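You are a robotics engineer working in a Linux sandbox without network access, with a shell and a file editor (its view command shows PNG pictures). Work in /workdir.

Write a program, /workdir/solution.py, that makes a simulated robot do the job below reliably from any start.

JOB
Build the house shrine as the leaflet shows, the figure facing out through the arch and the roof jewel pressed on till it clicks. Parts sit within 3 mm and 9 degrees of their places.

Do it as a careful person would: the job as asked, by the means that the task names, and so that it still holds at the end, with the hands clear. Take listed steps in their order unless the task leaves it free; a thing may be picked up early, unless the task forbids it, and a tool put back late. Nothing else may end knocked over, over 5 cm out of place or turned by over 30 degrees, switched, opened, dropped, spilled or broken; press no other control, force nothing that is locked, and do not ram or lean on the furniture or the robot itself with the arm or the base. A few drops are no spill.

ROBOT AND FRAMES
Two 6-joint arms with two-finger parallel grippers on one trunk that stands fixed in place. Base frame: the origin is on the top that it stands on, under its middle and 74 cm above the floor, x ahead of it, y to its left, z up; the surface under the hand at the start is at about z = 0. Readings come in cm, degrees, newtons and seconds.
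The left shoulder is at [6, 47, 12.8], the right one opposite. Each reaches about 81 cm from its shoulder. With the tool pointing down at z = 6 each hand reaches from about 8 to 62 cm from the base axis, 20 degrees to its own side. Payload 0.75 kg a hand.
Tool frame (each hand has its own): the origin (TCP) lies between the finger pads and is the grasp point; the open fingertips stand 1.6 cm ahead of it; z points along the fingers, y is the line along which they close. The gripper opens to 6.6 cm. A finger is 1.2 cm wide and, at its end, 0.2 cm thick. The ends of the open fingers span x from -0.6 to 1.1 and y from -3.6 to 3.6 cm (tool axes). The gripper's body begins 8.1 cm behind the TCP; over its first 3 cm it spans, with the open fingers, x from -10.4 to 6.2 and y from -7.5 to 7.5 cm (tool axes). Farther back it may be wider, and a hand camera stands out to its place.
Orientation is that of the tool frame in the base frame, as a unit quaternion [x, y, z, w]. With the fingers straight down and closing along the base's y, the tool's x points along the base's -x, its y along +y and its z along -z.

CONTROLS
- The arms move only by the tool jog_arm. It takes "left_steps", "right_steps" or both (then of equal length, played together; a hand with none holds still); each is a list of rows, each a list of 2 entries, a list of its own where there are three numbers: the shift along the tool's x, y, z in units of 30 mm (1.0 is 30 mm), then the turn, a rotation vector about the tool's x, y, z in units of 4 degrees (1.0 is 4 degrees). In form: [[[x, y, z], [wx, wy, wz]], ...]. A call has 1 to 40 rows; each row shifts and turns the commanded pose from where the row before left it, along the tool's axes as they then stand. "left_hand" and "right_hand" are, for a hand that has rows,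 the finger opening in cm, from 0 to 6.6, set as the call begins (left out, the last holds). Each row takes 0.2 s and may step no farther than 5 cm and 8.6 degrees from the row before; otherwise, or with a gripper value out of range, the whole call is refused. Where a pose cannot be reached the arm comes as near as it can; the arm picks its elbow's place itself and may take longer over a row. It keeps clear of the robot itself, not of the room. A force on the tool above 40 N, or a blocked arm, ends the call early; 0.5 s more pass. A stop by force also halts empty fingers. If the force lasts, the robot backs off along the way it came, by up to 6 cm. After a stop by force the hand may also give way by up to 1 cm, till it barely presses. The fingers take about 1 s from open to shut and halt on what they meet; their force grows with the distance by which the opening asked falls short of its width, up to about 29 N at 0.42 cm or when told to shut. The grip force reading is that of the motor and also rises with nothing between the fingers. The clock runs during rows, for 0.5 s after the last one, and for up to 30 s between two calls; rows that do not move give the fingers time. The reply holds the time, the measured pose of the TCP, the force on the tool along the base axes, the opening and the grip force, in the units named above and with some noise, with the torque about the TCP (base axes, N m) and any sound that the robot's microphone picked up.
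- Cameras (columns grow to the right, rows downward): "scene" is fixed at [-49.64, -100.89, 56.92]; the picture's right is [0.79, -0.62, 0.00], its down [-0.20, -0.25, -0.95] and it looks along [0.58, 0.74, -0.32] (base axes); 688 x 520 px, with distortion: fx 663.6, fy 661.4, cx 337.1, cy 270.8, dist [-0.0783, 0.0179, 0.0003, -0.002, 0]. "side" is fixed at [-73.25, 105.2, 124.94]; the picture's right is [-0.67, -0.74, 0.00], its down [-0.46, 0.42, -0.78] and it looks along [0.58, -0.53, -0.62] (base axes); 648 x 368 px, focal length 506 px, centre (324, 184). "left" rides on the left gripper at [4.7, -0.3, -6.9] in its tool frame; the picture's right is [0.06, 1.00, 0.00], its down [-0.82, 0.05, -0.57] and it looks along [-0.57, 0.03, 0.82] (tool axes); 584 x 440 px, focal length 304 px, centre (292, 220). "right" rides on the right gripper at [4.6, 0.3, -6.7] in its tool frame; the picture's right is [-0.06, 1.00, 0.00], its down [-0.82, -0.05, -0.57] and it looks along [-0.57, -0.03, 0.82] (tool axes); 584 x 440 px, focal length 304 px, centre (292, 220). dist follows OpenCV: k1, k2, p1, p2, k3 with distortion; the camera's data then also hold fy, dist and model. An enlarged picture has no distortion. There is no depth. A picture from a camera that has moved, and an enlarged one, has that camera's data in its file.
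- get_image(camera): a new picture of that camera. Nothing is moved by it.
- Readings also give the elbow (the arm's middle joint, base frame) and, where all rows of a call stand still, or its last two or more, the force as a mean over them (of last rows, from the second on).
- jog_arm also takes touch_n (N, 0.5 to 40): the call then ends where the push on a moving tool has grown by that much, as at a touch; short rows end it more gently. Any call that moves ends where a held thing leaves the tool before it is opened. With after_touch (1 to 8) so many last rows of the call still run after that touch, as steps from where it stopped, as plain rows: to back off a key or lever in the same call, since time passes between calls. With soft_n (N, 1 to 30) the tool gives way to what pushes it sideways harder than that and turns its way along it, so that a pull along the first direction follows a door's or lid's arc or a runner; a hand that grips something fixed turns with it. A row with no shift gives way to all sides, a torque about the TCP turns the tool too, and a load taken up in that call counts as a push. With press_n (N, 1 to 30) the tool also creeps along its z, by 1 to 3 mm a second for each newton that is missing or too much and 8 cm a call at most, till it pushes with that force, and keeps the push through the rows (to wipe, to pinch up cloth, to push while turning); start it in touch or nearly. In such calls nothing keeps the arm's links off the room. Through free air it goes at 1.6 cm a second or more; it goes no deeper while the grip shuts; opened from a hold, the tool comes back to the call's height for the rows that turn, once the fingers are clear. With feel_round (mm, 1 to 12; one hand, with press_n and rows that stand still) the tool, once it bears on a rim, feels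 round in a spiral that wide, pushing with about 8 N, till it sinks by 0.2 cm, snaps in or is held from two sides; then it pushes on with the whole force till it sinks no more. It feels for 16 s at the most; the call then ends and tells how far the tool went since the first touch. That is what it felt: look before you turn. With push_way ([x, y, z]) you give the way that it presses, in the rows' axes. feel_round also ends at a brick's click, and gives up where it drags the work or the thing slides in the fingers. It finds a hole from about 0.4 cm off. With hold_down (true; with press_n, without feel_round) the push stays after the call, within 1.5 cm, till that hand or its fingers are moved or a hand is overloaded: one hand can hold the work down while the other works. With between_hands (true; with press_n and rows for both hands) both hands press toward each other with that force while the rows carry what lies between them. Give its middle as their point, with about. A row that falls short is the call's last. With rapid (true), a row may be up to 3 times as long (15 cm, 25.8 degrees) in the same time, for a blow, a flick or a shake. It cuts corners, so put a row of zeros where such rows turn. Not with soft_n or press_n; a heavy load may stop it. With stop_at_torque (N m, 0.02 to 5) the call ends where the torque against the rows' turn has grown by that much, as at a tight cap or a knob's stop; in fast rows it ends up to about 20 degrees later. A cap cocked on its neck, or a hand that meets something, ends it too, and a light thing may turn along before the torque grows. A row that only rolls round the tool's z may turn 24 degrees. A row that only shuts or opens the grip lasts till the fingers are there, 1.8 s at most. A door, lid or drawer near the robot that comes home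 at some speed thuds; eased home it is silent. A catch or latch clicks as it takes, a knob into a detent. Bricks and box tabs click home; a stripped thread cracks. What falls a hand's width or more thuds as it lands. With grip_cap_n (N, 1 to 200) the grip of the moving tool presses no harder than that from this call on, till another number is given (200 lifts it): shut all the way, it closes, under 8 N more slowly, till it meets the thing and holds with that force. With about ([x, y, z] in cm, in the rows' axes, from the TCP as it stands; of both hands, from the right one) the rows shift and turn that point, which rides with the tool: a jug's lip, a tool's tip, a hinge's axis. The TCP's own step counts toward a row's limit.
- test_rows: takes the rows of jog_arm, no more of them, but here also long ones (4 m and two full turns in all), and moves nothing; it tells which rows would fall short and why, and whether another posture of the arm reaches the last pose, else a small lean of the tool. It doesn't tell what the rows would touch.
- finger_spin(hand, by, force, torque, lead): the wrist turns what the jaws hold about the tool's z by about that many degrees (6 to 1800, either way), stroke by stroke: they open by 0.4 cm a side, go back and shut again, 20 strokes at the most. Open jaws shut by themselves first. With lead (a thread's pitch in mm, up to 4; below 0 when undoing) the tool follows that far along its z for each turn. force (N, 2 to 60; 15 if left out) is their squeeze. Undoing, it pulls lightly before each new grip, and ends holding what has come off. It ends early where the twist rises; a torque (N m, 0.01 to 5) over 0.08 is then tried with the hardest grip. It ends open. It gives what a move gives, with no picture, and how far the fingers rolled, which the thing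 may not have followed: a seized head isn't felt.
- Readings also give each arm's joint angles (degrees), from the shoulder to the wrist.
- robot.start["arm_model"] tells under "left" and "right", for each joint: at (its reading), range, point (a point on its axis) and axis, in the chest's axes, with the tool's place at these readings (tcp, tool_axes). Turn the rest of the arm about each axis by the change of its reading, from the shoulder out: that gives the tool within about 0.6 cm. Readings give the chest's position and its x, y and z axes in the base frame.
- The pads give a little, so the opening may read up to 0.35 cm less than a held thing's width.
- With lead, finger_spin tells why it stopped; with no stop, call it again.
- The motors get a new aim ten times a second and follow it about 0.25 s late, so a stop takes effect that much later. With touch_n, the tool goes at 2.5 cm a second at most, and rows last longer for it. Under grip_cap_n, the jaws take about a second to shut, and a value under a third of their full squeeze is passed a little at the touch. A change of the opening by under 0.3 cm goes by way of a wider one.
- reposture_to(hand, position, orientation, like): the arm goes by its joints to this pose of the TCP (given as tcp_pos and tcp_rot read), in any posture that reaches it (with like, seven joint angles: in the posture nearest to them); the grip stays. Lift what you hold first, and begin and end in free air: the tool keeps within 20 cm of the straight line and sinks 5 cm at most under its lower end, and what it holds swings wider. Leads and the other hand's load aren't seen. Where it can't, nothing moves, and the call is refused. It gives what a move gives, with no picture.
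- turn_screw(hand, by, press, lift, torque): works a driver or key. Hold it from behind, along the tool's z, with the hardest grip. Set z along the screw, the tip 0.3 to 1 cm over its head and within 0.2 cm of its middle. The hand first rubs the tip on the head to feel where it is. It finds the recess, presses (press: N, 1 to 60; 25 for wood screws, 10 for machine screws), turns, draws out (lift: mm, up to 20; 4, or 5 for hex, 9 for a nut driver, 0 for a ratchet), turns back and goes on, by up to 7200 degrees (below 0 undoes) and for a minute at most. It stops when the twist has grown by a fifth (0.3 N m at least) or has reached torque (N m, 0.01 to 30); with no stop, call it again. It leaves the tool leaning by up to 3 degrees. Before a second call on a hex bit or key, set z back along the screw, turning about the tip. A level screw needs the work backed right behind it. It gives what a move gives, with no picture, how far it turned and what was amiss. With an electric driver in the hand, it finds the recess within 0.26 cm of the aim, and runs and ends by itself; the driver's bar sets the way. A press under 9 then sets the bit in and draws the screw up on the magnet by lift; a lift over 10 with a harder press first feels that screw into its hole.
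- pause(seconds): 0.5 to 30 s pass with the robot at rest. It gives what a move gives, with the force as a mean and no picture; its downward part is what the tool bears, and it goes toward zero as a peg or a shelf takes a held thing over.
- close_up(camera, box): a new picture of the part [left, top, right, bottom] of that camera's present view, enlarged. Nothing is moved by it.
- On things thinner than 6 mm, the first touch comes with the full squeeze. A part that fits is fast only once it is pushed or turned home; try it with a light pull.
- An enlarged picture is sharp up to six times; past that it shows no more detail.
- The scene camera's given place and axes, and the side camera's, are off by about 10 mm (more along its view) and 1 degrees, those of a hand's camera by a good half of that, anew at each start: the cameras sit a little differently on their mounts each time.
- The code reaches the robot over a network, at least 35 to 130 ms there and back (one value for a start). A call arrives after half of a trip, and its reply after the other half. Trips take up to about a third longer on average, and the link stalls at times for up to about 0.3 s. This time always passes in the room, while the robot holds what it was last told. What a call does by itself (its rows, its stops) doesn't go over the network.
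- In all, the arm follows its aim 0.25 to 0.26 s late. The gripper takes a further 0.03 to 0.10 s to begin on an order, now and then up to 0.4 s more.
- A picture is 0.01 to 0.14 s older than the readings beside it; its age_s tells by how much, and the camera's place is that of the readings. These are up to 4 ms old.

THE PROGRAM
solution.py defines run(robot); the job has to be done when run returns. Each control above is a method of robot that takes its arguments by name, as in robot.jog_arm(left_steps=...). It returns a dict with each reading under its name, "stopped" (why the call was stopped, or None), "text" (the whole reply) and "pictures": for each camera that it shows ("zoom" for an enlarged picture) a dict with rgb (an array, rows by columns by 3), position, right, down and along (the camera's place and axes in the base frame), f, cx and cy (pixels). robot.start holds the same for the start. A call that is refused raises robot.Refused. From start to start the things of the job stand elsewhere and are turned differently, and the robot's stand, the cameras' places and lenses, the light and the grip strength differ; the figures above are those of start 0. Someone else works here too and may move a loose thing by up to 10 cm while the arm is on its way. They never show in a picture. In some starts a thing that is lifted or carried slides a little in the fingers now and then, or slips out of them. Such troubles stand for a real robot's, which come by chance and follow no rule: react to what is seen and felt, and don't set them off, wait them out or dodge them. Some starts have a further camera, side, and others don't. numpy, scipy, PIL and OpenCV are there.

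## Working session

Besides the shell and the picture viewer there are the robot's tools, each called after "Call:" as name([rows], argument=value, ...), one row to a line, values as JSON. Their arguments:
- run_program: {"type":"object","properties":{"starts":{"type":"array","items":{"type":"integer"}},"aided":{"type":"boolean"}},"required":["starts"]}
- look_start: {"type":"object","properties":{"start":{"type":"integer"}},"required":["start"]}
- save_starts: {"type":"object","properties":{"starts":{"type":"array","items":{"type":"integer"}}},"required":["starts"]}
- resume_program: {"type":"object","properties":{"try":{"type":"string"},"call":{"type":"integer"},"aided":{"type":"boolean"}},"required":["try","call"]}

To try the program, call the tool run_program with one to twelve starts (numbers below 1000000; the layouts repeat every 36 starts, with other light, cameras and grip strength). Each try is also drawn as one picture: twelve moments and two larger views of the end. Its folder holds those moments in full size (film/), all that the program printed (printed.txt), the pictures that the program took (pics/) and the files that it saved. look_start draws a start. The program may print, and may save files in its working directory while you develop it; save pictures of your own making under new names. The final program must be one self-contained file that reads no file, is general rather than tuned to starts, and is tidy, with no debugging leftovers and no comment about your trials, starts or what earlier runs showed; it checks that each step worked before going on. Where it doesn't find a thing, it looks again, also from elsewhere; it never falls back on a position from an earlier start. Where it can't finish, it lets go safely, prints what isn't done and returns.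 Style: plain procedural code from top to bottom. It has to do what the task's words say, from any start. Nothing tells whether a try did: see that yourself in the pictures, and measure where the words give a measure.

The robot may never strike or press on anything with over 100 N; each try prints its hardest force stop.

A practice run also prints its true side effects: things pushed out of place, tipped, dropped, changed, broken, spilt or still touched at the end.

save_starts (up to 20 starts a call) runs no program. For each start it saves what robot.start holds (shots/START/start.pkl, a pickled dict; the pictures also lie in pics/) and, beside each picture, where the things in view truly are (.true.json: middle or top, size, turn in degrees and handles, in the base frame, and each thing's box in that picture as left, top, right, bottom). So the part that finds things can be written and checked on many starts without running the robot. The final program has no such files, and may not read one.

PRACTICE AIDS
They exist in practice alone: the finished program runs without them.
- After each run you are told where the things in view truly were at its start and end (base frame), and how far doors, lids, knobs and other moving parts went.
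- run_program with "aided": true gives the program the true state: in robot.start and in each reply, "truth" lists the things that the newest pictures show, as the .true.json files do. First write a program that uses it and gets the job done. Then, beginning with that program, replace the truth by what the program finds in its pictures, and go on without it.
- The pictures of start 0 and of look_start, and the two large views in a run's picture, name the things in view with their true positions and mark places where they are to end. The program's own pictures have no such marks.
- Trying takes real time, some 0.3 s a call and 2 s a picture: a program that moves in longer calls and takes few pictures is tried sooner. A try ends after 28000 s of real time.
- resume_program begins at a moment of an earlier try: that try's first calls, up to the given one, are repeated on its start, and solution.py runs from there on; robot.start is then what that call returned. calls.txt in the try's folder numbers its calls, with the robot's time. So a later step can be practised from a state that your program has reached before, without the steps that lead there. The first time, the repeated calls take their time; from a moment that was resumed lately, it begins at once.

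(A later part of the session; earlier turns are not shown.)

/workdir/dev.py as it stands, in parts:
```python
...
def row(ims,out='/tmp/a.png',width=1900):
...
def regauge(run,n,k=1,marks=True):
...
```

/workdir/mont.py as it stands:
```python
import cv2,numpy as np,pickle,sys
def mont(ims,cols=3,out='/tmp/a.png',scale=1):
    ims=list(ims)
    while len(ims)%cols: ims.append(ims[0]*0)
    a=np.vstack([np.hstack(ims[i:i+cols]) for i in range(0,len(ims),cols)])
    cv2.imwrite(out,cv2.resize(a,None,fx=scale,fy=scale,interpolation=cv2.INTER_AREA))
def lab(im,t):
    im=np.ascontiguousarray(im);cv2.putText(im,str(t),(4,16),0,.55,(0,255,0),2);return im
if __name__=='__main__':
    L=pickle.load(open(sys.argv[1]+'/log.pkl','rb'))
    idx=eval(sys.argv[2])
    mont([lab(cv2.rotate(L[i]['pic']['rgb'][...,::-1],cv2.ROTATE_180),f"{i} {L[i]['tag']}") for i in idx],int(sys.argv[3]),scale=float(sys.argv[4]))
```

```bash
cd /workdir && cat dev.py && cat src/c_vision.py
```

```text
import pickle,glob,os,json
def load(names):
    for n in names: exec(compile(open(f'/workdir/src/{n}.py').read(),n,'exec'),globals())
load([os.path.basename(f)[:-3] for f in sorted(glob.glob('/workdir/src/*.py'))])
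from mont import mont,lab
np.set_printoptions(precision=2,suppress=True,linewidth=170)
def white(im):
    a=im[:200].reshape(-1,3).astype(np.float32);k=(a.max(1)-a.min(1)<.25*a.mean(1))&(a.mean(1)>60)&(a.mean(1)<200)
    return np.median(a[k],0) if k.sum()>500 else np.float32([125,122,116])
def mkview(p,hand=(),w=None):
    R=np.c_[p['right'],p['down'],p['along']];U,_,V=np.linalg.svd(R)
    return dict(T=pose(p['position'],U@V),f=p['f'],c=np.array([p['cx'],p['cy']]),img=p['rgb'],layers={},hand=list(hand),white=white(p['rgb']) if w is None else w)
def draw(view,model,T,others=(),im=None,col=(0,255,0),k=1,spacing=4):
    if im is None: im=cv2.resize(view['img'][...,::-1],None,fx=k,fy=k,interpolation=cv2.INTER_CUBIC)
    m=outline(view,model,T,list(others)+view['hand'],spacing)
    for u in project(view,apply(T,m['points']))*k-.5:
        if 0<=u[0]<im.shape[1]-1 and 0<=u[1]<im.shape[0]-1: im[int(round(u[1])),int(round(u[0]))]=col
    return im
def fit_dims(build,P,free,views,poses,reaches=(8,5,3,2.5,2),prior=None,others=None,sig=.5):
    "joint fit of dimensions and one pose per view"
    P=dict(P);P0=dict(P);poses=list(poses);G=list(poses);prior=spread(2,8) if prior is None else prior
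    nf=len(free)
    for reach in reaches:
        M=build(P);dM=[build({**P,k:P[k]+1e-3}) for k in free]
        n=nf+6*len(views);H=np.zeros((n,n));g=np.zeros(n);info=[]
        for i,k in enumerate(free): H[i,i]+=1/sig**2; g[i]+=(P0[k]-P[k])/sig**2
        for v,view in enumerate(views):
            T=poses[v];m=outline(view,M,T,view['hand']+(others(v,T) if others else []),4);tg,w=match(view,m,T,reach)
            pts=apply(T,m['points']);miss=np.sum((tg-project(view,pts))*m['across'],1)
            Jp=pixel_rates(view,pts,m['across'],T[:3,3])
            J=np.zeros((len(miss),n));J[:,nf+6*v:nf+6*v+6]=Jp
            for i,Mi in enumerate(dM):
                p=np.array([Mi[s[0]]['points'][s[1]]*(1-t)+Mi[s[0]]['points'][s[2]]*t for s,t in zip(m['source'],m['t'])])
                J[:,i]=np.sum(((p-m['points'])/1e-3)@T[:3,:3].T*Jp[:,:3],1)
            ww=w/(1+(miss/(.4*reach))**2)**2/4
            H+=J.T@(J*ww[:,None]);g+=J.T@(ww*miss)
            s=slice(nf+6*v,nf+6*v+6);H[s,s]+=prior;g[s]+=prior@between(T,G[v])
            info.append(round(float(np.mean(w*(abs(miss)<1.5))),2))
        x=np.linalg.solve(H,g)
        for i,k in enumerate(free): P[k]+=x[i]
        poses=[nudge(T,x[nf+6*v:nf+6*v+6]) for v,T in enumerate(poses)]
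    sd=np.sqrt(np.diag(np.linalg.inv(H)))
    print({k:f'{P[k]:.3f}({sd[i]:.3f})' for i,k in enumerate(free)},info)
    return P,poses
def pnp(view,obj,pix):
    K=np.array([[view['f'],0,view['c'][0]],[0,view['f'],view['c'][1]],[0,0,1]])
    ok,r,t=cv2.solvePnP(np.array(obj,float),np.array(pix,float),K,None,flags=cv2.SOLVEPNP_SQPNP)
    return view['T']@pose(t.ravel(),from_vec(r.ravel()))
def search2d(view,model,T,radius=40,others=()):
    m=outline(view,model,T,list(others)+view['hand']);at=project(view,apply(T,m['points']))
    off,raw=edge_strength(view,m,at,radius*1.45);raw=raw/(raw+.05)
    g=np.arange(-radius,radius+1,2.);S=np.stack(np.meshgrid(g,g),-1).reshape(-1,2)
    k=np.clip(np.round((S@m['across'].T-off[0])/(off[1]-off[0])).astype(int),0,len(off)-1)
    s=S[raw[np.arange(len(at)),k].mean(1).argmax()]
    c=apply(T,m['points']).mean(0);r=from_vec(np.cross(unit(c-view['T'][:3,3]),unit(rays(view,project(view,c)+s))))
    e=view['T'][:3,3];return pose(e-r@e,r)@T
def fit_dims2(build,P,free,groups,poses,prior,reaches=(8,5,3,2.5,2),sig=.5,guess=None,others=None):
    "groups: list of lists of views sharing one pose; build(P,view)"
    P=dict(P);P0=dict(P);poses=list(poses);G=list(guess or poses);nf=len(free)
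    for reach in reaches:
        n=nf+6*len(groups);H=np.zeros((n,n));g=np.zeros(n);info=[]
        for i,k in enumerate(free): H[i,i]+=1/sig**2; g[i]+=(P0[k]-P[k])/sig**2
        for v,grp in enumerate(groups):
            T=poses[v];s=slice(nf+6*v,nf+6*v+6);H[s,s]+=prior;g[s]+=prior@between(T,G[v]);sh=[]
            for view in grp:
                M=build(P,view);dM=[build({**P,k:P[k]+1e-3},view) for k in free]
                m=outline(view,M,T,view['hand']+(others(view,T) if others else []),4)
                if len(m['t'])<3: continue
                tg,w=match(view,m,T,reach)
                pts=apply(T,m['points']);miss=np.sum((tg-project(view,pts))*m['across'],1)
                Jp=pixel_rates(view,pts,m['across'],T[:3,3])
                J=np.zeros((len(miss),n));J[:,s]=Jp
                for i,Mi in enumerate(dM):
                    p=np.array([Mi[s_[0]]['points'][s_[1]]*(1-t)+Mi[s_[0]]['points'][s_[2]]*t for s_,t in zip(m['source'],m['t'])])
                    J[:,i]=np.sum(((p-m['points'])/1e-3)@T[:3,:3].T*Jp[:,:3],1)
                ww=w/(1+(miss/(.4*reach))**2)**2/4
                H+=J.T@(J*ww[:,None]);g+=J.T@(ww*miss);sh.append(np.mean(w*(abs(miss)<1.5)))
            info.append(round(float(np.mean(sh)),2))
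        x=np.linalg.solve(H,g)
        for i,k in enumerate(free): P[k]+=x[i]
        poses=[nudge(T,x[nf+6*v:nf+6*v+6]) for v,T in enumerate(poses)]
    sd=np.sqrt(np.diag(np.linalg.inv(H)))
    print(' '.join(f'{k}={P[k]:.3f}({sd[i]:.3f})' for i,k in enumerate(free)),info)
    return P,poses
def readT(r,h): return pose(r[h+'_tcp_pos'],Rotation.from_quat(r[h+'_tcp_rot']).as_matrix())
DEG=np.array([1,1,1,57.296,57.296,57.296])
MOUNT0={h:pose((4.7,-0.28*s,-6.85),Rotation.from_euler('ZYZ',[176.55*s,35.1,-90],degrees=True).as_matrix()) for h,s in SIDE.items()}
def fit_mount(ls,h):
    "ls: log entries; returns camera pose in tool frame"
    T=None
    vs=[]
    for l in ls:
        v=mkview(l['pic']);v['T']=np.eye(4);v['img']=v['img'][:265];vs.append((v,l['r'][h+'_finger_gap']))
    F=[solid(apply(inv(MOUNT0[h]),p['points']),'black',False) for p in fingers(vs[0][1],False)]
    T,s,_=locate([v for v,g in vs],F,np.eye(4),spread((.4,.4,.8),.5))
    return MOUNT0[h]@inv(T),s
def restore(path):
    "load a log of e6 kind: sets ARM/SHOULDER/THINGS, returns log with usable views"
    L=pickle.load(open(path if path.endswith('.pkl') else path+'/log.pkl','rb'))
    for h in SIDE: ARM[h].update(L['ARM'][h]); SHOULDER[h][:]=L['SHOULDER'][h]
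    THINGS.clear(); THINGS.update(L['THINGS'])
    for k in ('views','close'):
        for v in L.get(k) or []:
            v['layers']={}; v['hand']=[(fingers(v['gap']),forward(v['arm'],v['read']+ARM[v['arm']]['offset']))]
    return L
_LOGS={}
def closeup(s,i,run='015'):
    "view i of a start, and the pose of its part"
    if (s,run) not in _LOGS: _LOGS[s,run]=restore(f'runs/{run}_start{s}')
    L=_LOGS[s,run];v=L['close'][i]
    for h in SIDE: ARM[h].update(L['ARM'][h]); SHOULDER[h][:]=L['SHOULDER'][h]
    if 'P' not in v:
        if v['held']:
            tool=forward(other(v['arm']),v['partner']);v['P']=tool@v['held'][1];v['hand']=v['hand']+[(fingers(v['pgap']),tool)]
        elif v['own']: v['P']=v['hand'][0][1]@v['own'][1]
        else: v['P']=L['THINGS'].get(v['name'],v['T0'])
    return v,v['P']
def rect(v,T,w,z0,z1,k=80,axis=None,off=0,step=.5):
    e=apply(inv(T),v['T'][:3,3]);n=unit(e*(1,1,0)) if axis is None else np.array(axis,float)*np.sign(np.dot(axis,e));u=np.cross((0,0,1),n)
    X,Z=np.meshgrid(np.arange(-w,w,1/k)+.5/k,np.arange(z1,z0,-1/k)-.5/k)
    im=sample(v['img'][...,::-1].copy(),project(v,apply(T,X[...,None]*u+Z[...,None]*np.array([0,0,1])+n*off)))
    im=np.uint8(255*(im/255.)**.75);g=im.copy()
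    for x in np.arange(-np.floor(w),w,step): cv2.line(g,(int((x+w)*k),0),(int((x+w)*k),im.shape[0]),(0,255,0) if abs(x-round(x))<.01 else (255,200,0))
    for z in np.arange(np.ceil(z0),z1,step):
        cv2.line(g,(0,int((z1-z)*k)),(im.shape[1],int((z1-z)*k)),(0,255,0) if abs(z-round(z))<.01 else (255,200,0))
    im=cv2.addWeighted(im,.65,g,.35,0)
    for z in np.arange(np.ceil(z0),z1): cv2.putText(im,'%d'%z,(2,int((z1-z)*k)-2),0,.45,(255,255,255))
    cv2.putText(im,'el%d'%np.degrees(np.arcsin(unit(e-(0,0,(z0+z1)/2))[2])),(im.shape[1]-60,14),0,.5,(0,0,255),2)
    return im
def row(ims,out='/tmp/a.png',width=1900):
    rows,cur=[],[]
    for im in ims:
        if cur and sum(i.shape[1]+4 for i in cur)+im.shape[1]>width: rows.append(cur);cur=[]
        cur.append(im)
    rows.append(cur);R=[]
    for r in rows:
        H=max(i.shape[0] for i in r);a=np.hstack([cv2.copyMakeBorder(i,0,H-i.shape[0]+4,0,4,0) for i in r]);R.append(cv2.copyMakeBorder(a,0,0,0,max(0,width+4-a.shape[1]),0)[:,:width+4])
    cv2.imwrite(out,np.vstack(R))
def shrink(v,P,scale=30):
    k=min(1,scale*norm(P[:3,3]-v['T'][:3,3])/v['f'])
    return dict(v,img=cv2.resize(v['img'],None,fx=k,fy=k,interpolation=cv2.INTER_AREA),f=v['f']*k,c=v['c']*k,layers={})
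def rec(run,n):
    "load a recorded gauge/sight: restores the state, returns the record with usable views"
    R=pickle.load(open(glob.glob(f'/workdir/runs/{run}/rec/{n:03d}_*')[0],'rb'));S=pickle.loads(R['state'])
    for h in SIDE: ARM[h].update(S['ARM'][h]); SHOULDER[h][:]=S['SHOULDER'][h]
    for k in ('THINGS','STORED','ROOM'): globals()[k].clear(); globals()[k].update(S[k])
    for v in R['views']:
        v['img']=cv2.imdecode(v['img'],1);v['layers']={}
        if 'hands' in v: v['hand']=[(fingers(g),T) for g,T in zip((v['gap'],ARM[other(v['arm'])]['gap']),v['hands'])]
        else: v['hand']=[(fingers(v['gap']),forward(v['arm'],v['read']+ARM[v['arm']]['offset']))]
    return R
def regauge(run,n,k=1,marks=True):
    "replay a record; gives the record, the pose and pictures with the fitted outlines"
    R=rec(run,n);ims=[];name=R['name'];M=SHAPES[kind_of(name)]
    if R['kind']!='gauge':
        o=owner_of(name);T=R['T'] if R['T'] is not None else R['guess']
        return R,T,[draw(v,whole(o),T,k=k) for v in R['views']]
    T=gauge(name,R['views'],R['guess'],R['doubt'],R['held'],R['least'],R['yaws'])
    for v in R['views']:
        sh=(whole('base',[name]),THINGS['base']);P=R['guess'] if T is None else T;P=v['drift']@P if R['held'] else P
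        if not marks: ims.append(cv2.resize(v['img'][...,::-1],None,fx=k,fy=k,interpolation=cv2.INTER_CUBIC));continue
        im=draw(v,*sh,[(M,P)],col=(255,255,0),k=k);ims.append(draw(v,M,P,[sh],im=im,k=k))
    return R,T,ims
def state_of(run,tag):
    S=pickle.load(open(f'/workdir/runs/{run}/state_{tag}.pkl','rb'))
    for h in SIDE: ARM[h].update(S['ARM'][h]); SHOULDER[h][:]=S['SHOULDER'][h]
    for k in ('THINGS','STORED','ROOM','SEEN','LOST'): globals()[k].clear(); globals()[k].update(S[k])
    return S
def survey_views(run,n):
    "views rebuilt from the pictures of a run, with the calibration of record n"
    import json,re
    rec(run,n);d=f'/workdir/runs/{run}/';views=[];P=lambda j:pose(j['position'],Rotation.from_matrix(np.c_[j['right'],j['down'],j['along']]).as_matrix())
    calls={int(l.split()[0].rstrip(':.')):l for l in open(d+'calls.txt') if l.split() and l.split()[0].rstrip(':.').isdigit()}
    mounts={h:pose((4.7,-.28*SIDE[h],-6.85),Rotation.from_euler('ZYZ',(176.55*SIDE[h],35.1,-90),degrees=True).as_matrix()) for h in SIDE}
    for p in sorted(glob.glob(d+'pics/*.json')):
        k,cam=os.path.basename(p)[:-5].split('_');k=int(k)
        if k==0: continue
        j=json.load(open(p));h=cam if cam in SIDE else ('left' if 'left' in calls.get(k,'') else 'right')
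        q=inverse(h,moved(P(j)@inv(mounts[h]),SHOULDER[h]-NOMINAL[h]))+ARM[h]['offset'];tool=forward(h,q)
        img=cv2.imread(p[:-5]+'.png')[...,::-1].copy()
        views.append(dict(T=tool@ARM[h]['mount'],f=j['f'],c=np.array([j['cx'],j['cy']]),size=np.array(img.shape[1::-1]),img=img,layers={},arm=h,k=k,zoom=cam=='zoom',gap=6.6,hand=[(fingers(6.6),tool)],partner=home(other(h)),white=ARM[h]['white']))
    return views


# ---------------------------------------------------------------- fitting models to pictures

COLOURS = dict(table=(125, 122, 116), red=(175, 55, 45), pit=(95, 25, 22), gold=(200, 150, 45), tan=(175, 145, 95),
               brown=(52, 40, 38), robe=(120, 52, 32), slate=(58, 58, 62), black=(32, 30, 30), paper=(200, 196, 190))
STUFFS = list(COLOURS)
KINDS = np.array([3, 0, 0, 1, 1, 2, 0, 2, 2, 3])
OPPONENT = np.array([[0.25, 0.25, 0.25], [1.0, -1.0, 0.0], [0.4, 0.4, -0.8]], np.float32)
SHADES = np.array([COLOURS[s] for s in STUFFS]) @ OPPONENT.T
RECENT = []


def project(view, points):
    c = (np.asarray(points, float) - view['T'][:3, 3]) @ view['T'][:3, :3]
    return c[..., :2] / np.maximum(c[..., 2:], 0.3) * view['f'] + view['c']


def rays(view, pixels):
    d = (np.asarray(pixels, float) - view['c']) / view['f']
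    return np.concatenate([d, np.ones(d.shape[:-1] + (1,))], -1) @ view['T'][:3, :3].T


def cast(view, pixels, scene):
    """What each pixel shows of the scene, a list of (model, pose): depth, entry, material, normal."""
    (u, v), count = np.float32(pixels).T.copy(), len(pixels)
    depth, owner, stuff, normal = np.full(count, 1e3), np.full(count, -1), np.zeros(count, int), np.zeros((count, 3))
    for n, (model, T) in enumerate(scene):
        local = dict(view, T=inv(T) @ view['T'])
        d, uv = rays(local, pixels).T.copy(), project(local, np.concatenate([piece['points'] for piece in model]))
        starts = np.cumsum([0] + [len(piece['points']) for piece in model[:-1]])
        for piece, (u0, v0), (u1, v1) in zip(model, np.minimum.reduceat(uv, starts).tolist(), np.maximum.reduceat(uv, starts).tolist()):
            near = np.flatnonzero((u >= u0) & (u <= u1) & (v >= v0) & (v <= v1))
            if not len(near):
                continue
            N = piece['planes'][:, :3]
            outside = N @ local['T'][:3, 3] + piece['planes'][:, 3]
            front, closing = outside > 0, (N / -(outside[:, None] + 1e-12)) @ d[:, near]
            if front.any():
                entry = closing[front].min(0)
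                hit = (entry > closing[~front].max(0)) & (entry * depth[near] > 1)
                i = near[hit]
                depth[i], owner[i], stuff[i] = 1 / entry[hit], n, STUFFS.index(piece['stuff'])
                normal[i] = (N[front] @ T[:3, :3].T)[closing[front][:, hit].argmin(0)]
    return depth, owner, stuff, normal


def outline(view, model, T, others=(), spacing=5.0):
    """Points along the model's visible edges, with their picture normals and the colour step expected there."""
    eye = apply(inv(T), view['T'][:3, 3])
    ends, source = [], []
    for n, piece in enumerate(model):
        front = piece['planes'][:, :3] @ eye + piece['planes'][:, 3] > 0
        e = piece['edges']
        e = e[(front[e[:, 2]] != front[e[:, 3]]) | (front[e[:, 2]] & piece['sharp'])]
        ends.append(piece['points'][e[:, :2]])
        source.append(np.c_[np.full(len(e), n), e[:, :2]])
    ends, source = np.concatenate(ends), np.concatenate(source)
    uv = project(view, apply(T, ends))
    length = np.linalg.norm(uv[:, 1] - uv[:, 0], axis=1)
    count = np.diff(np.r_[0, np.round(np.cumsum(np.minimum(length, 1500) / spacing))]).astype(int)
    edge = np.repeat(np.arange(len(ends)), count)
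    t = (np.arange(len(edge)) - np.repeat(np.cumsum(count) - count, count) + 0.5) / count[edge]
    points = ends[edge, 0] + t[:, None] * (ends[edge, 1] - ends[edge, 0])
    across = unit(uv[edge, 1] - uv[edge, 0])[:, ::-1] * (1, -1)
    world = apply(T, points)
    at = project(view, world)
    far = (world - view['T'][:3, 3]) @ view['T'][:3, 2]
    keep = np.flatnonzero(np.all((at > 4) & (at < np.array(view['img'].shape[1::-1]) - 5), axis=1) & (far > 1))
    points, across, at, far, edge, t = (a[keep] for a in (points, across, at, far, edge, t))
    scene = [(model, T)] + list(others)
    depth, owner, stuff, normal = (a.reshape((4, len(at)) + a.shape[1:]) for a in cast(
        view, np.concatenate([at + k * across for k in (-0.4, 0.4, -3, 3)]), scene))
    hidden = (depth[:2] < far - 0.25).any(0) | ((owner > 0) & (depth < far - 0.25)).any(0)
    own = ((owner[:2] == 0) & (np.abs(depth[:2] - far) < 0.6)).any(0)
    differs = (stuff[0] != stuff[1]) | (np.sum(normal[0] * normal[1], axis=1) < 0.7)
    keep = ~hidden & own & differs
    step, kinds = SHADES[stuff[1]] - SHADES[stuff[0]], KINDS[stuff[:2].T]
    round_ = np.array([piece['round'] for piece in model])[source[edge, 0]]
    return dict(points=points[keep], across=across[keep], step=step[keep], kinds=kinds[keep], round=round_[keep], source=source[edge][keep], t=t[keep])


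def cached(view, key, make):
    """A picture derived from the view; the latest few are kept."""
    if key not in view['layers']:
        view['layers'][key] = make()
        RECENT.append((view['layers'], key))
        if len(RECENT) > 20:
            layers, old = RECENT.pop(0)
            layers.pop(old, None)
    return view['layers'][key]


def layer(view, blur):
    """The picture in opponent colours, smoothed."""
    return cached(view, blur, lambda: cv2.GaussianBlur(view['img'].astype(np.float32) @ OPPONENT.T, (0, 0), blur))


def sample(image, pixels):
    pixels = (pixels - 0.5).astype(np.float32)
    return cv2.remap(image, pixels[..., 0], pixels[..., 1], cv2.INTER_LINEAR, borderMode=cv2.BORDER_REPLICATE)


def edge_likeness(change, step):
    """The size of changes of colour, counted less where they go against each mark's expected step."""
    size = np.sqrt(np.einsum('...k,...k', change, change))
    agree = np.einsum('...k,...k', change, np.float32(unit(step))) / (size + 1e-6)
    return size * np.where(np.any(step, axis=-1), np.clip(0.25 + 1.25 * agree, 0.1, 1), np.float32(0.7))


def edge_strength(view, marks, at, reach):
    """How much each place along each normal looks like the expected edge."""
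    stride = max(0.5, reach / 16)
    offsets = np.arange(-reach - stride, reach + 1.5 * stride, stride)
    line = at[:, None] + offsets[None, :, None] * marks['across'][:, None]
    image = layer(view, 0.8 if stride < 1 else 1.5)
    side = marks['across'][:, None, ::-1] * (1.5, -1.5)
    profile = (sample(image, line) + sample(image, line + side) + sample(image, line - side)) / 3
    slope = (profile[:, 2:] - profile[:, :-2]) / np.float32(2 * stride) / (profile[:, :, 0].mean(1) + 25)[:, None, None]
    return offsets[1:-1], edge_likeness(slope, marks['step'][:, None])


def match(view, marks, T, reach):
    """For each mark, the offset of the likeliest edge within reach, and a weight."""
    at = project(view, apply(T, marks['points']))
    offsets, raw = edge_strength(view, marks, at, reach)
    peak = np.zeros(raw.shape, bool)
    peak[:, 1:-1] = (raw[:, 1:-1] >= raw[:, :-2]) & (raw[:, 1:-1] > raw[:, 2:])
    score = peak * raw / (raw + 0.05) * np.exp(-0.5 * (offsets / (0.8 * reach)) ** 2)
    i, k = np.arange(len(at)), np.clip(score.argmax(1), 1, len(offsets) - 2)
    a, b, c = raw[i, k - 1], raw[i, k], raw[i, k + 1]
    offset = offsets[k] + np.clip(0.5 * (a - c) / np.minimum(a - 2 * b + c, -1e-9), -1, 1) * (offsets[1] - offsets[0])
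    weight = peak[i, k] * np.clip((b - 0.008) / 0.03, 0, 1)
    return at + offset[:, None] * marks['across'], weight


def pixel_rates(view, points, across, centre):
    """How far points move along their picture normals for a shift of their body and a turn about centre."""
    R = view['T'][:3, :3]
    c = (points - view['T'][:3, 3]) @ R
    g = np.c_[across, -np.sum(across * c[:, :2], axis=1) / c[:, 2]] * (view['f'] / c[:, 2:]) @ R.T
    return np.c_[g, np.cross(points - centre, g)]


def levered(lever, axes=np.eye(3)):
    """The step of a pose for a shift along and a turn about axes that lie at lever from its origin."""
    A = np.kron(np.eye(2), axes)
    A[:3, 3:] = np.cross(lever, axes.T).T
    return A


def spread(shift, turn, axes=np.eye(3), lever=(0, 0, 0)):
    """The covariance of a pose known to so many cm and degrees."""
    A = levered(lever, axes)
    return A @ np.diag(np.r_[np.broadcast_to(shift, 3), np.radians(np.broadcast_to(turn, 3))] ** 2) @ A.T


def body(model, T, doubt):
    """A model to be fitted, with the guess at its pose and that guess's covariance."""
    return dict(model=model, T=T, guess=T, doubt=doubt, held=False, share=0.0)


def placed(b, view):
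    """A body's pose when the picture was taken: a held one has drifted with its hand since."""
    return view['drift'] @ b['T'] if b['held'] else b['T']


def move_view(view, M):
    view['T'], view['hand'] = M @ view['T'], [(model, M @ T) for model, T in view['hand']]


def loose_cameras(views, point):
    """Bodies by which several views may give a little about a point."""
    return [body(None, pose(point), spread(0.15, 0.35)) for _ in views if len(views) > 1]


def fit(views, bodies, others=(), cameras=(), reaches=(6, 4, 3, 2.5)):
    """Refine the bodies' poses, and those of the cameras if given, on the edges of the views. A held body comes first, and
    rides with the last camera. Each body is told the share of its edges that was found. Gives the covariance of all poses."""
    everything = bodies + list(cameras)
    links = np.eye(6 * len(everything))
    if bodies[0]['held']:
        links[:6, -6:] = -levered((cameras[-1]['T'] - bodies[0]['T'])[:3, 3])
    prior = links.T @ block_diag(*[np.linalg.inv(b['doubt']) for b in everything]) @ links
    for reach in reaches:
        found = []
        for (i, b), (j, view) in product(enumerate(bodies), enumerate(views)):
            rest = [(c['model'], c['T']) for c in bodies if c is not b]
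            marks = outline(view, b['model'], placed(b, view), rest + list(others) + view['hand'])
            if len(marks['t']) > 5 and (i == 0 or view['anchored']):
                found.append((i, j, marks) + match(view, marks, placed(b, view), reach))
        for _ in range(4):
            H, g = prior.copy(), prior @ np.concatenate([between(b['T'], b['guess']) for b in everything])
            tally = np.zeros((len(bodies), len(views), 2))
            for i, j, marks, target, weight in found:
                T = placed(bodies[i], views[j])
                points = apply(T, marks['points'])
                miss = np.sum((target - project(views[j], points)) * marks['across'], axis=1)
                J = np.zeros((len(miss), len(everything), 6))
                J[:, i] = pixel_rates(views[j], points, marks['across'], T[:3, 3])
                J[:, i, 3:] -= np.outer(marks['round'] * (J[:, i, 3:] @ T[:3, 2]), T[:3, 2])
                if cameras:
                    J[:, len(bodies) + j] = -pixel_rates(views[j], points, marks['across'], cameras[j]['T'][:3, 3])
                J, w = J.reshape(len(miss), -1), weight / (1 + (miss / (0.3 * reach)) ** 2) ** 2 / (1.0 + 0.02 * len(miss))
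                H, g = H + J.T @ (J * w[:, None]), g + J.T @ (w * miss)
                tally[i, j] = np.sum(weight * (np.abs(miss) < 1.5)), len(miss)
            for n, (b, step) in enumerate(zip(everything, np.linalg.solve(H, g).reshape(-1, 6))):
                b['T'], before = nudge(b['T'], step), b['T']
                if n >= len(bodies):
                    move_view(views[n - len(bodies)], b['T'] @ inv(before))
    for b, counts in zip(bodies, tally):
        b['share'], b['counts'] = counts[:, 0].sum() / max(counts[:, 1].sum(), 10), counts
    return np.linalg.inv(H)


def ramp(x, low, high):
    return np.clip((x - low) / (high - low), 0, 1)


def lighting(view):
    """For each pixel, the share of the usual light that falls round it."""
    coarse = cv2.resize(np.float32(view['img']) / view['white'], None, fx=18 / view['f'], fy=18 / view['f'], interpolation=cv2.INTER_AREA)
    return cv2.resize(np.clip(percentile_filter(coarse.max(2), 75, 9), 0.55, 1), view['img'].shape[1::-1])


def sharp_tints(view):
    r, g, b = cv2.split(cv2.GaussianBlur(view['img'].astype(np.float32), (0, 0), 0.7) / view['white'])
    warm, sunny = (r - g) / (r + g + 0.25), (g - b) / (g + b + 0.25)
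    lit = ramp(r, 0.36, 0.5)
    red = ramp(warm, 0.08, 0.16) * ramp(warm - 0.8 * sunny, -0.02, 0.04) * lit
    yellow = ramp(sunny, 0.05, 0.11) * (lit - red)
    dark = ramp(-(r + g + b) / 3 / lighting(view), -0.66, -0.46) * (1 - red - yellow)
    return cv2.merge([red, yellow, dark, ramp(b, 0.9, 1.6)])


def tints(view, blur):
    """How reddish, yellowish, dark and bright each pixel is."""
    return cached(view, ('tints', blur), lambda: cv2.GaussianBlur(cached(view, 'tints', lambda: sharp_tints(view)), (0, 0), blur))


def agreement(view, marks, T, steps, width):
    """For each step of the pose, how well the tints on both sides of the outline suit the model, and how marked an edge lies between them."""
    use = slice(None, None, 1 + len(marks['t']) // 160)
    arms, kinds, step = marks['points'][use] @ T[:3, :3].T, marks['kinds'][use], marks['step'][use]
    if len(arms) < 4:
        return np.zeros((2, len(steps)))
    turns = Rotation.from_rotvec(steps[:, 3:]).as_matrix()
    at = np.float32(project(view, arms @ turns.transpose(0, 2, 1) + (T[:3, 3] + steps[:, :3])[:, None]))
    across, blur = np.float32(marks['across'][use] * width), round(width * 0.5, 1)
    inside = np.all((at > 0) & (at < view['img'].shape[1::-1]), axis=2)
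    wanted = np.diff(np.eye(4)[kinds] * (1, 1, 1, 0), axis=1)[:, 0]
    size = np.abs(wanted).sum(1, keepdims=True)
    change = sample(tints(view, blur), at + across) - sample(tints(view, blur), at - across)
    suits = np.sum(inside * np.einsum('hnk,nk->hn', change, np.float32(wanted / np.maximum(size, 1))), axis=1) / max(np.sum(size > 0), 1)
    ahead, behind = (sample(layer(view, blur), at + across * side) for side in (0.7, -0.7))
    raw = edge_likeness((ahead - behind) / ((ahead + behind)[..., :1] / 2 + 25), step)
    return np.array([suits, np.mean(inside * raw / (raw + 0.2), axis=1)])


def search(views, b, others=(), widths=(6, 4, 2.5, 1.6)):
    """Move a body to the pose near its guess whose outline best suits the pictures."""
    dice = np.random.default_rng(0)
    root, prior = np.linalg.cholesky(b['doubt']).T, np.linalg.inv(b['doubt'])
    steps = np.r_[np.zeros((1, 6)), dice.normal(size=(1500, 6)) @ root * dice.uniform(0.5, 1.4, (1500, 1))]
    for n, width in enumerate(widths):
        T, here = b['T'], between(b['guess'], b['T'])
        suits, edges = np.mean([agreement(v, outline(v, b['model'], T, list(others) + v['hand']), T, steps - here, width) for v in views], axis=0)
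        order = np.argsort(0.004 * np.sum(steps @ prior * steps, axis=1) - 0.6 * suits - edges)[:20]
        b['T'], b['suits'], elite = nudge(b['guess'], steps[order[0]]), suits[order[0]], steps[order]
        steps = np.r_[elite, np.repeat(elite, 30, axis=0) + dice.normal(size=(600, 6)) @ root * 0.35 * 0.55 ** n]


def locate(views, model, guess, doubt, others=()):
    """Search for a model near a guess, then fit it. Gives the body."""
    b = dict(body(model, guess, doubt), views=[dict(view) for view in views])
    search(views, b, others)
    fit(b['views'], [b], others, loose_cameras(views, b['T'][:3, 3]))
    return b


def likeness(view, model, T, others):
    """How well a posed model explains the edges and the tints of a picture."""
    scene, size = list(others) + view['hand'], np.array(view['img'].shape[1::-1])
    marks = outline(view, model, T, scene, 3)
    if len(marks['t']) < 6:
        return 0.0
    at = project(view, apply(T, marks['points']))
    edges = edge_strength(view, marks, at, 1.5)[1].max(1)
    pixels = np.stack(np.meshgrid(*np.linspace(*np.clip([at.min(0) - 6, at.max(0) + 6], 1, size - 1), 32).T), -1)
    _, owner, stuff, _ = cast(view, pixels.reshape(-1, 2), [(model, T)] + scene)
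    wrong = np.abs(sample(tints(view, 1.0), pixels).reshape(-1, 4) - np.eye(4)[KINDS[stuff]]) @ (2, 4, 0, 0)
    return np.mean(edges / (edges + 0.03)) - np.mean(wrong * (owner == 0))


def recognise(views, model, guess, doubt, yaws, others=()):
    """Locate a model at each of several turns about its own axis; gives the likeliest body."""
    first = locate(views, model, guess, doubt, others)
    if len(yaws) == 1:
        return first
    lean = 0.3 if lean_of(guess) < 8 else 2.0
    doubt = spread(np.minimum(np.sqrt(np.diag(doubt)[:3]), 0.25), 0) + spread(0, (lean, lean, 5), first['T'][:3, :3])
    found = [locate(views, model, first['T'] @ flat(0, 0, 0, yaw), doubt, others) for yaw in yaws]
    best = max(found, key=lambda b: sum(likeness(view, model, b['T'], others) for view in b['views']))
    best['guess'] = best['T']
    fit(best['views'], [best], others, loose_cameras(views, best['T'][:3, 3]), (4, 4, 3, 2.5))
    return best
```

```bash
cd /workdir && cat > t.py <<'E'
from dev import *
ims=[]
for n in (49,50,56):
    R,T,im=regauge('040_start6047',n)
    ims+= [cv2.resize(i,None,fx=430/i.shape[0],fy=430/i.shape[0],interpolation=cv2.INTER_AREA) for i in im]
row(ims)
E
python t.py
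```

```text
(no output)
```

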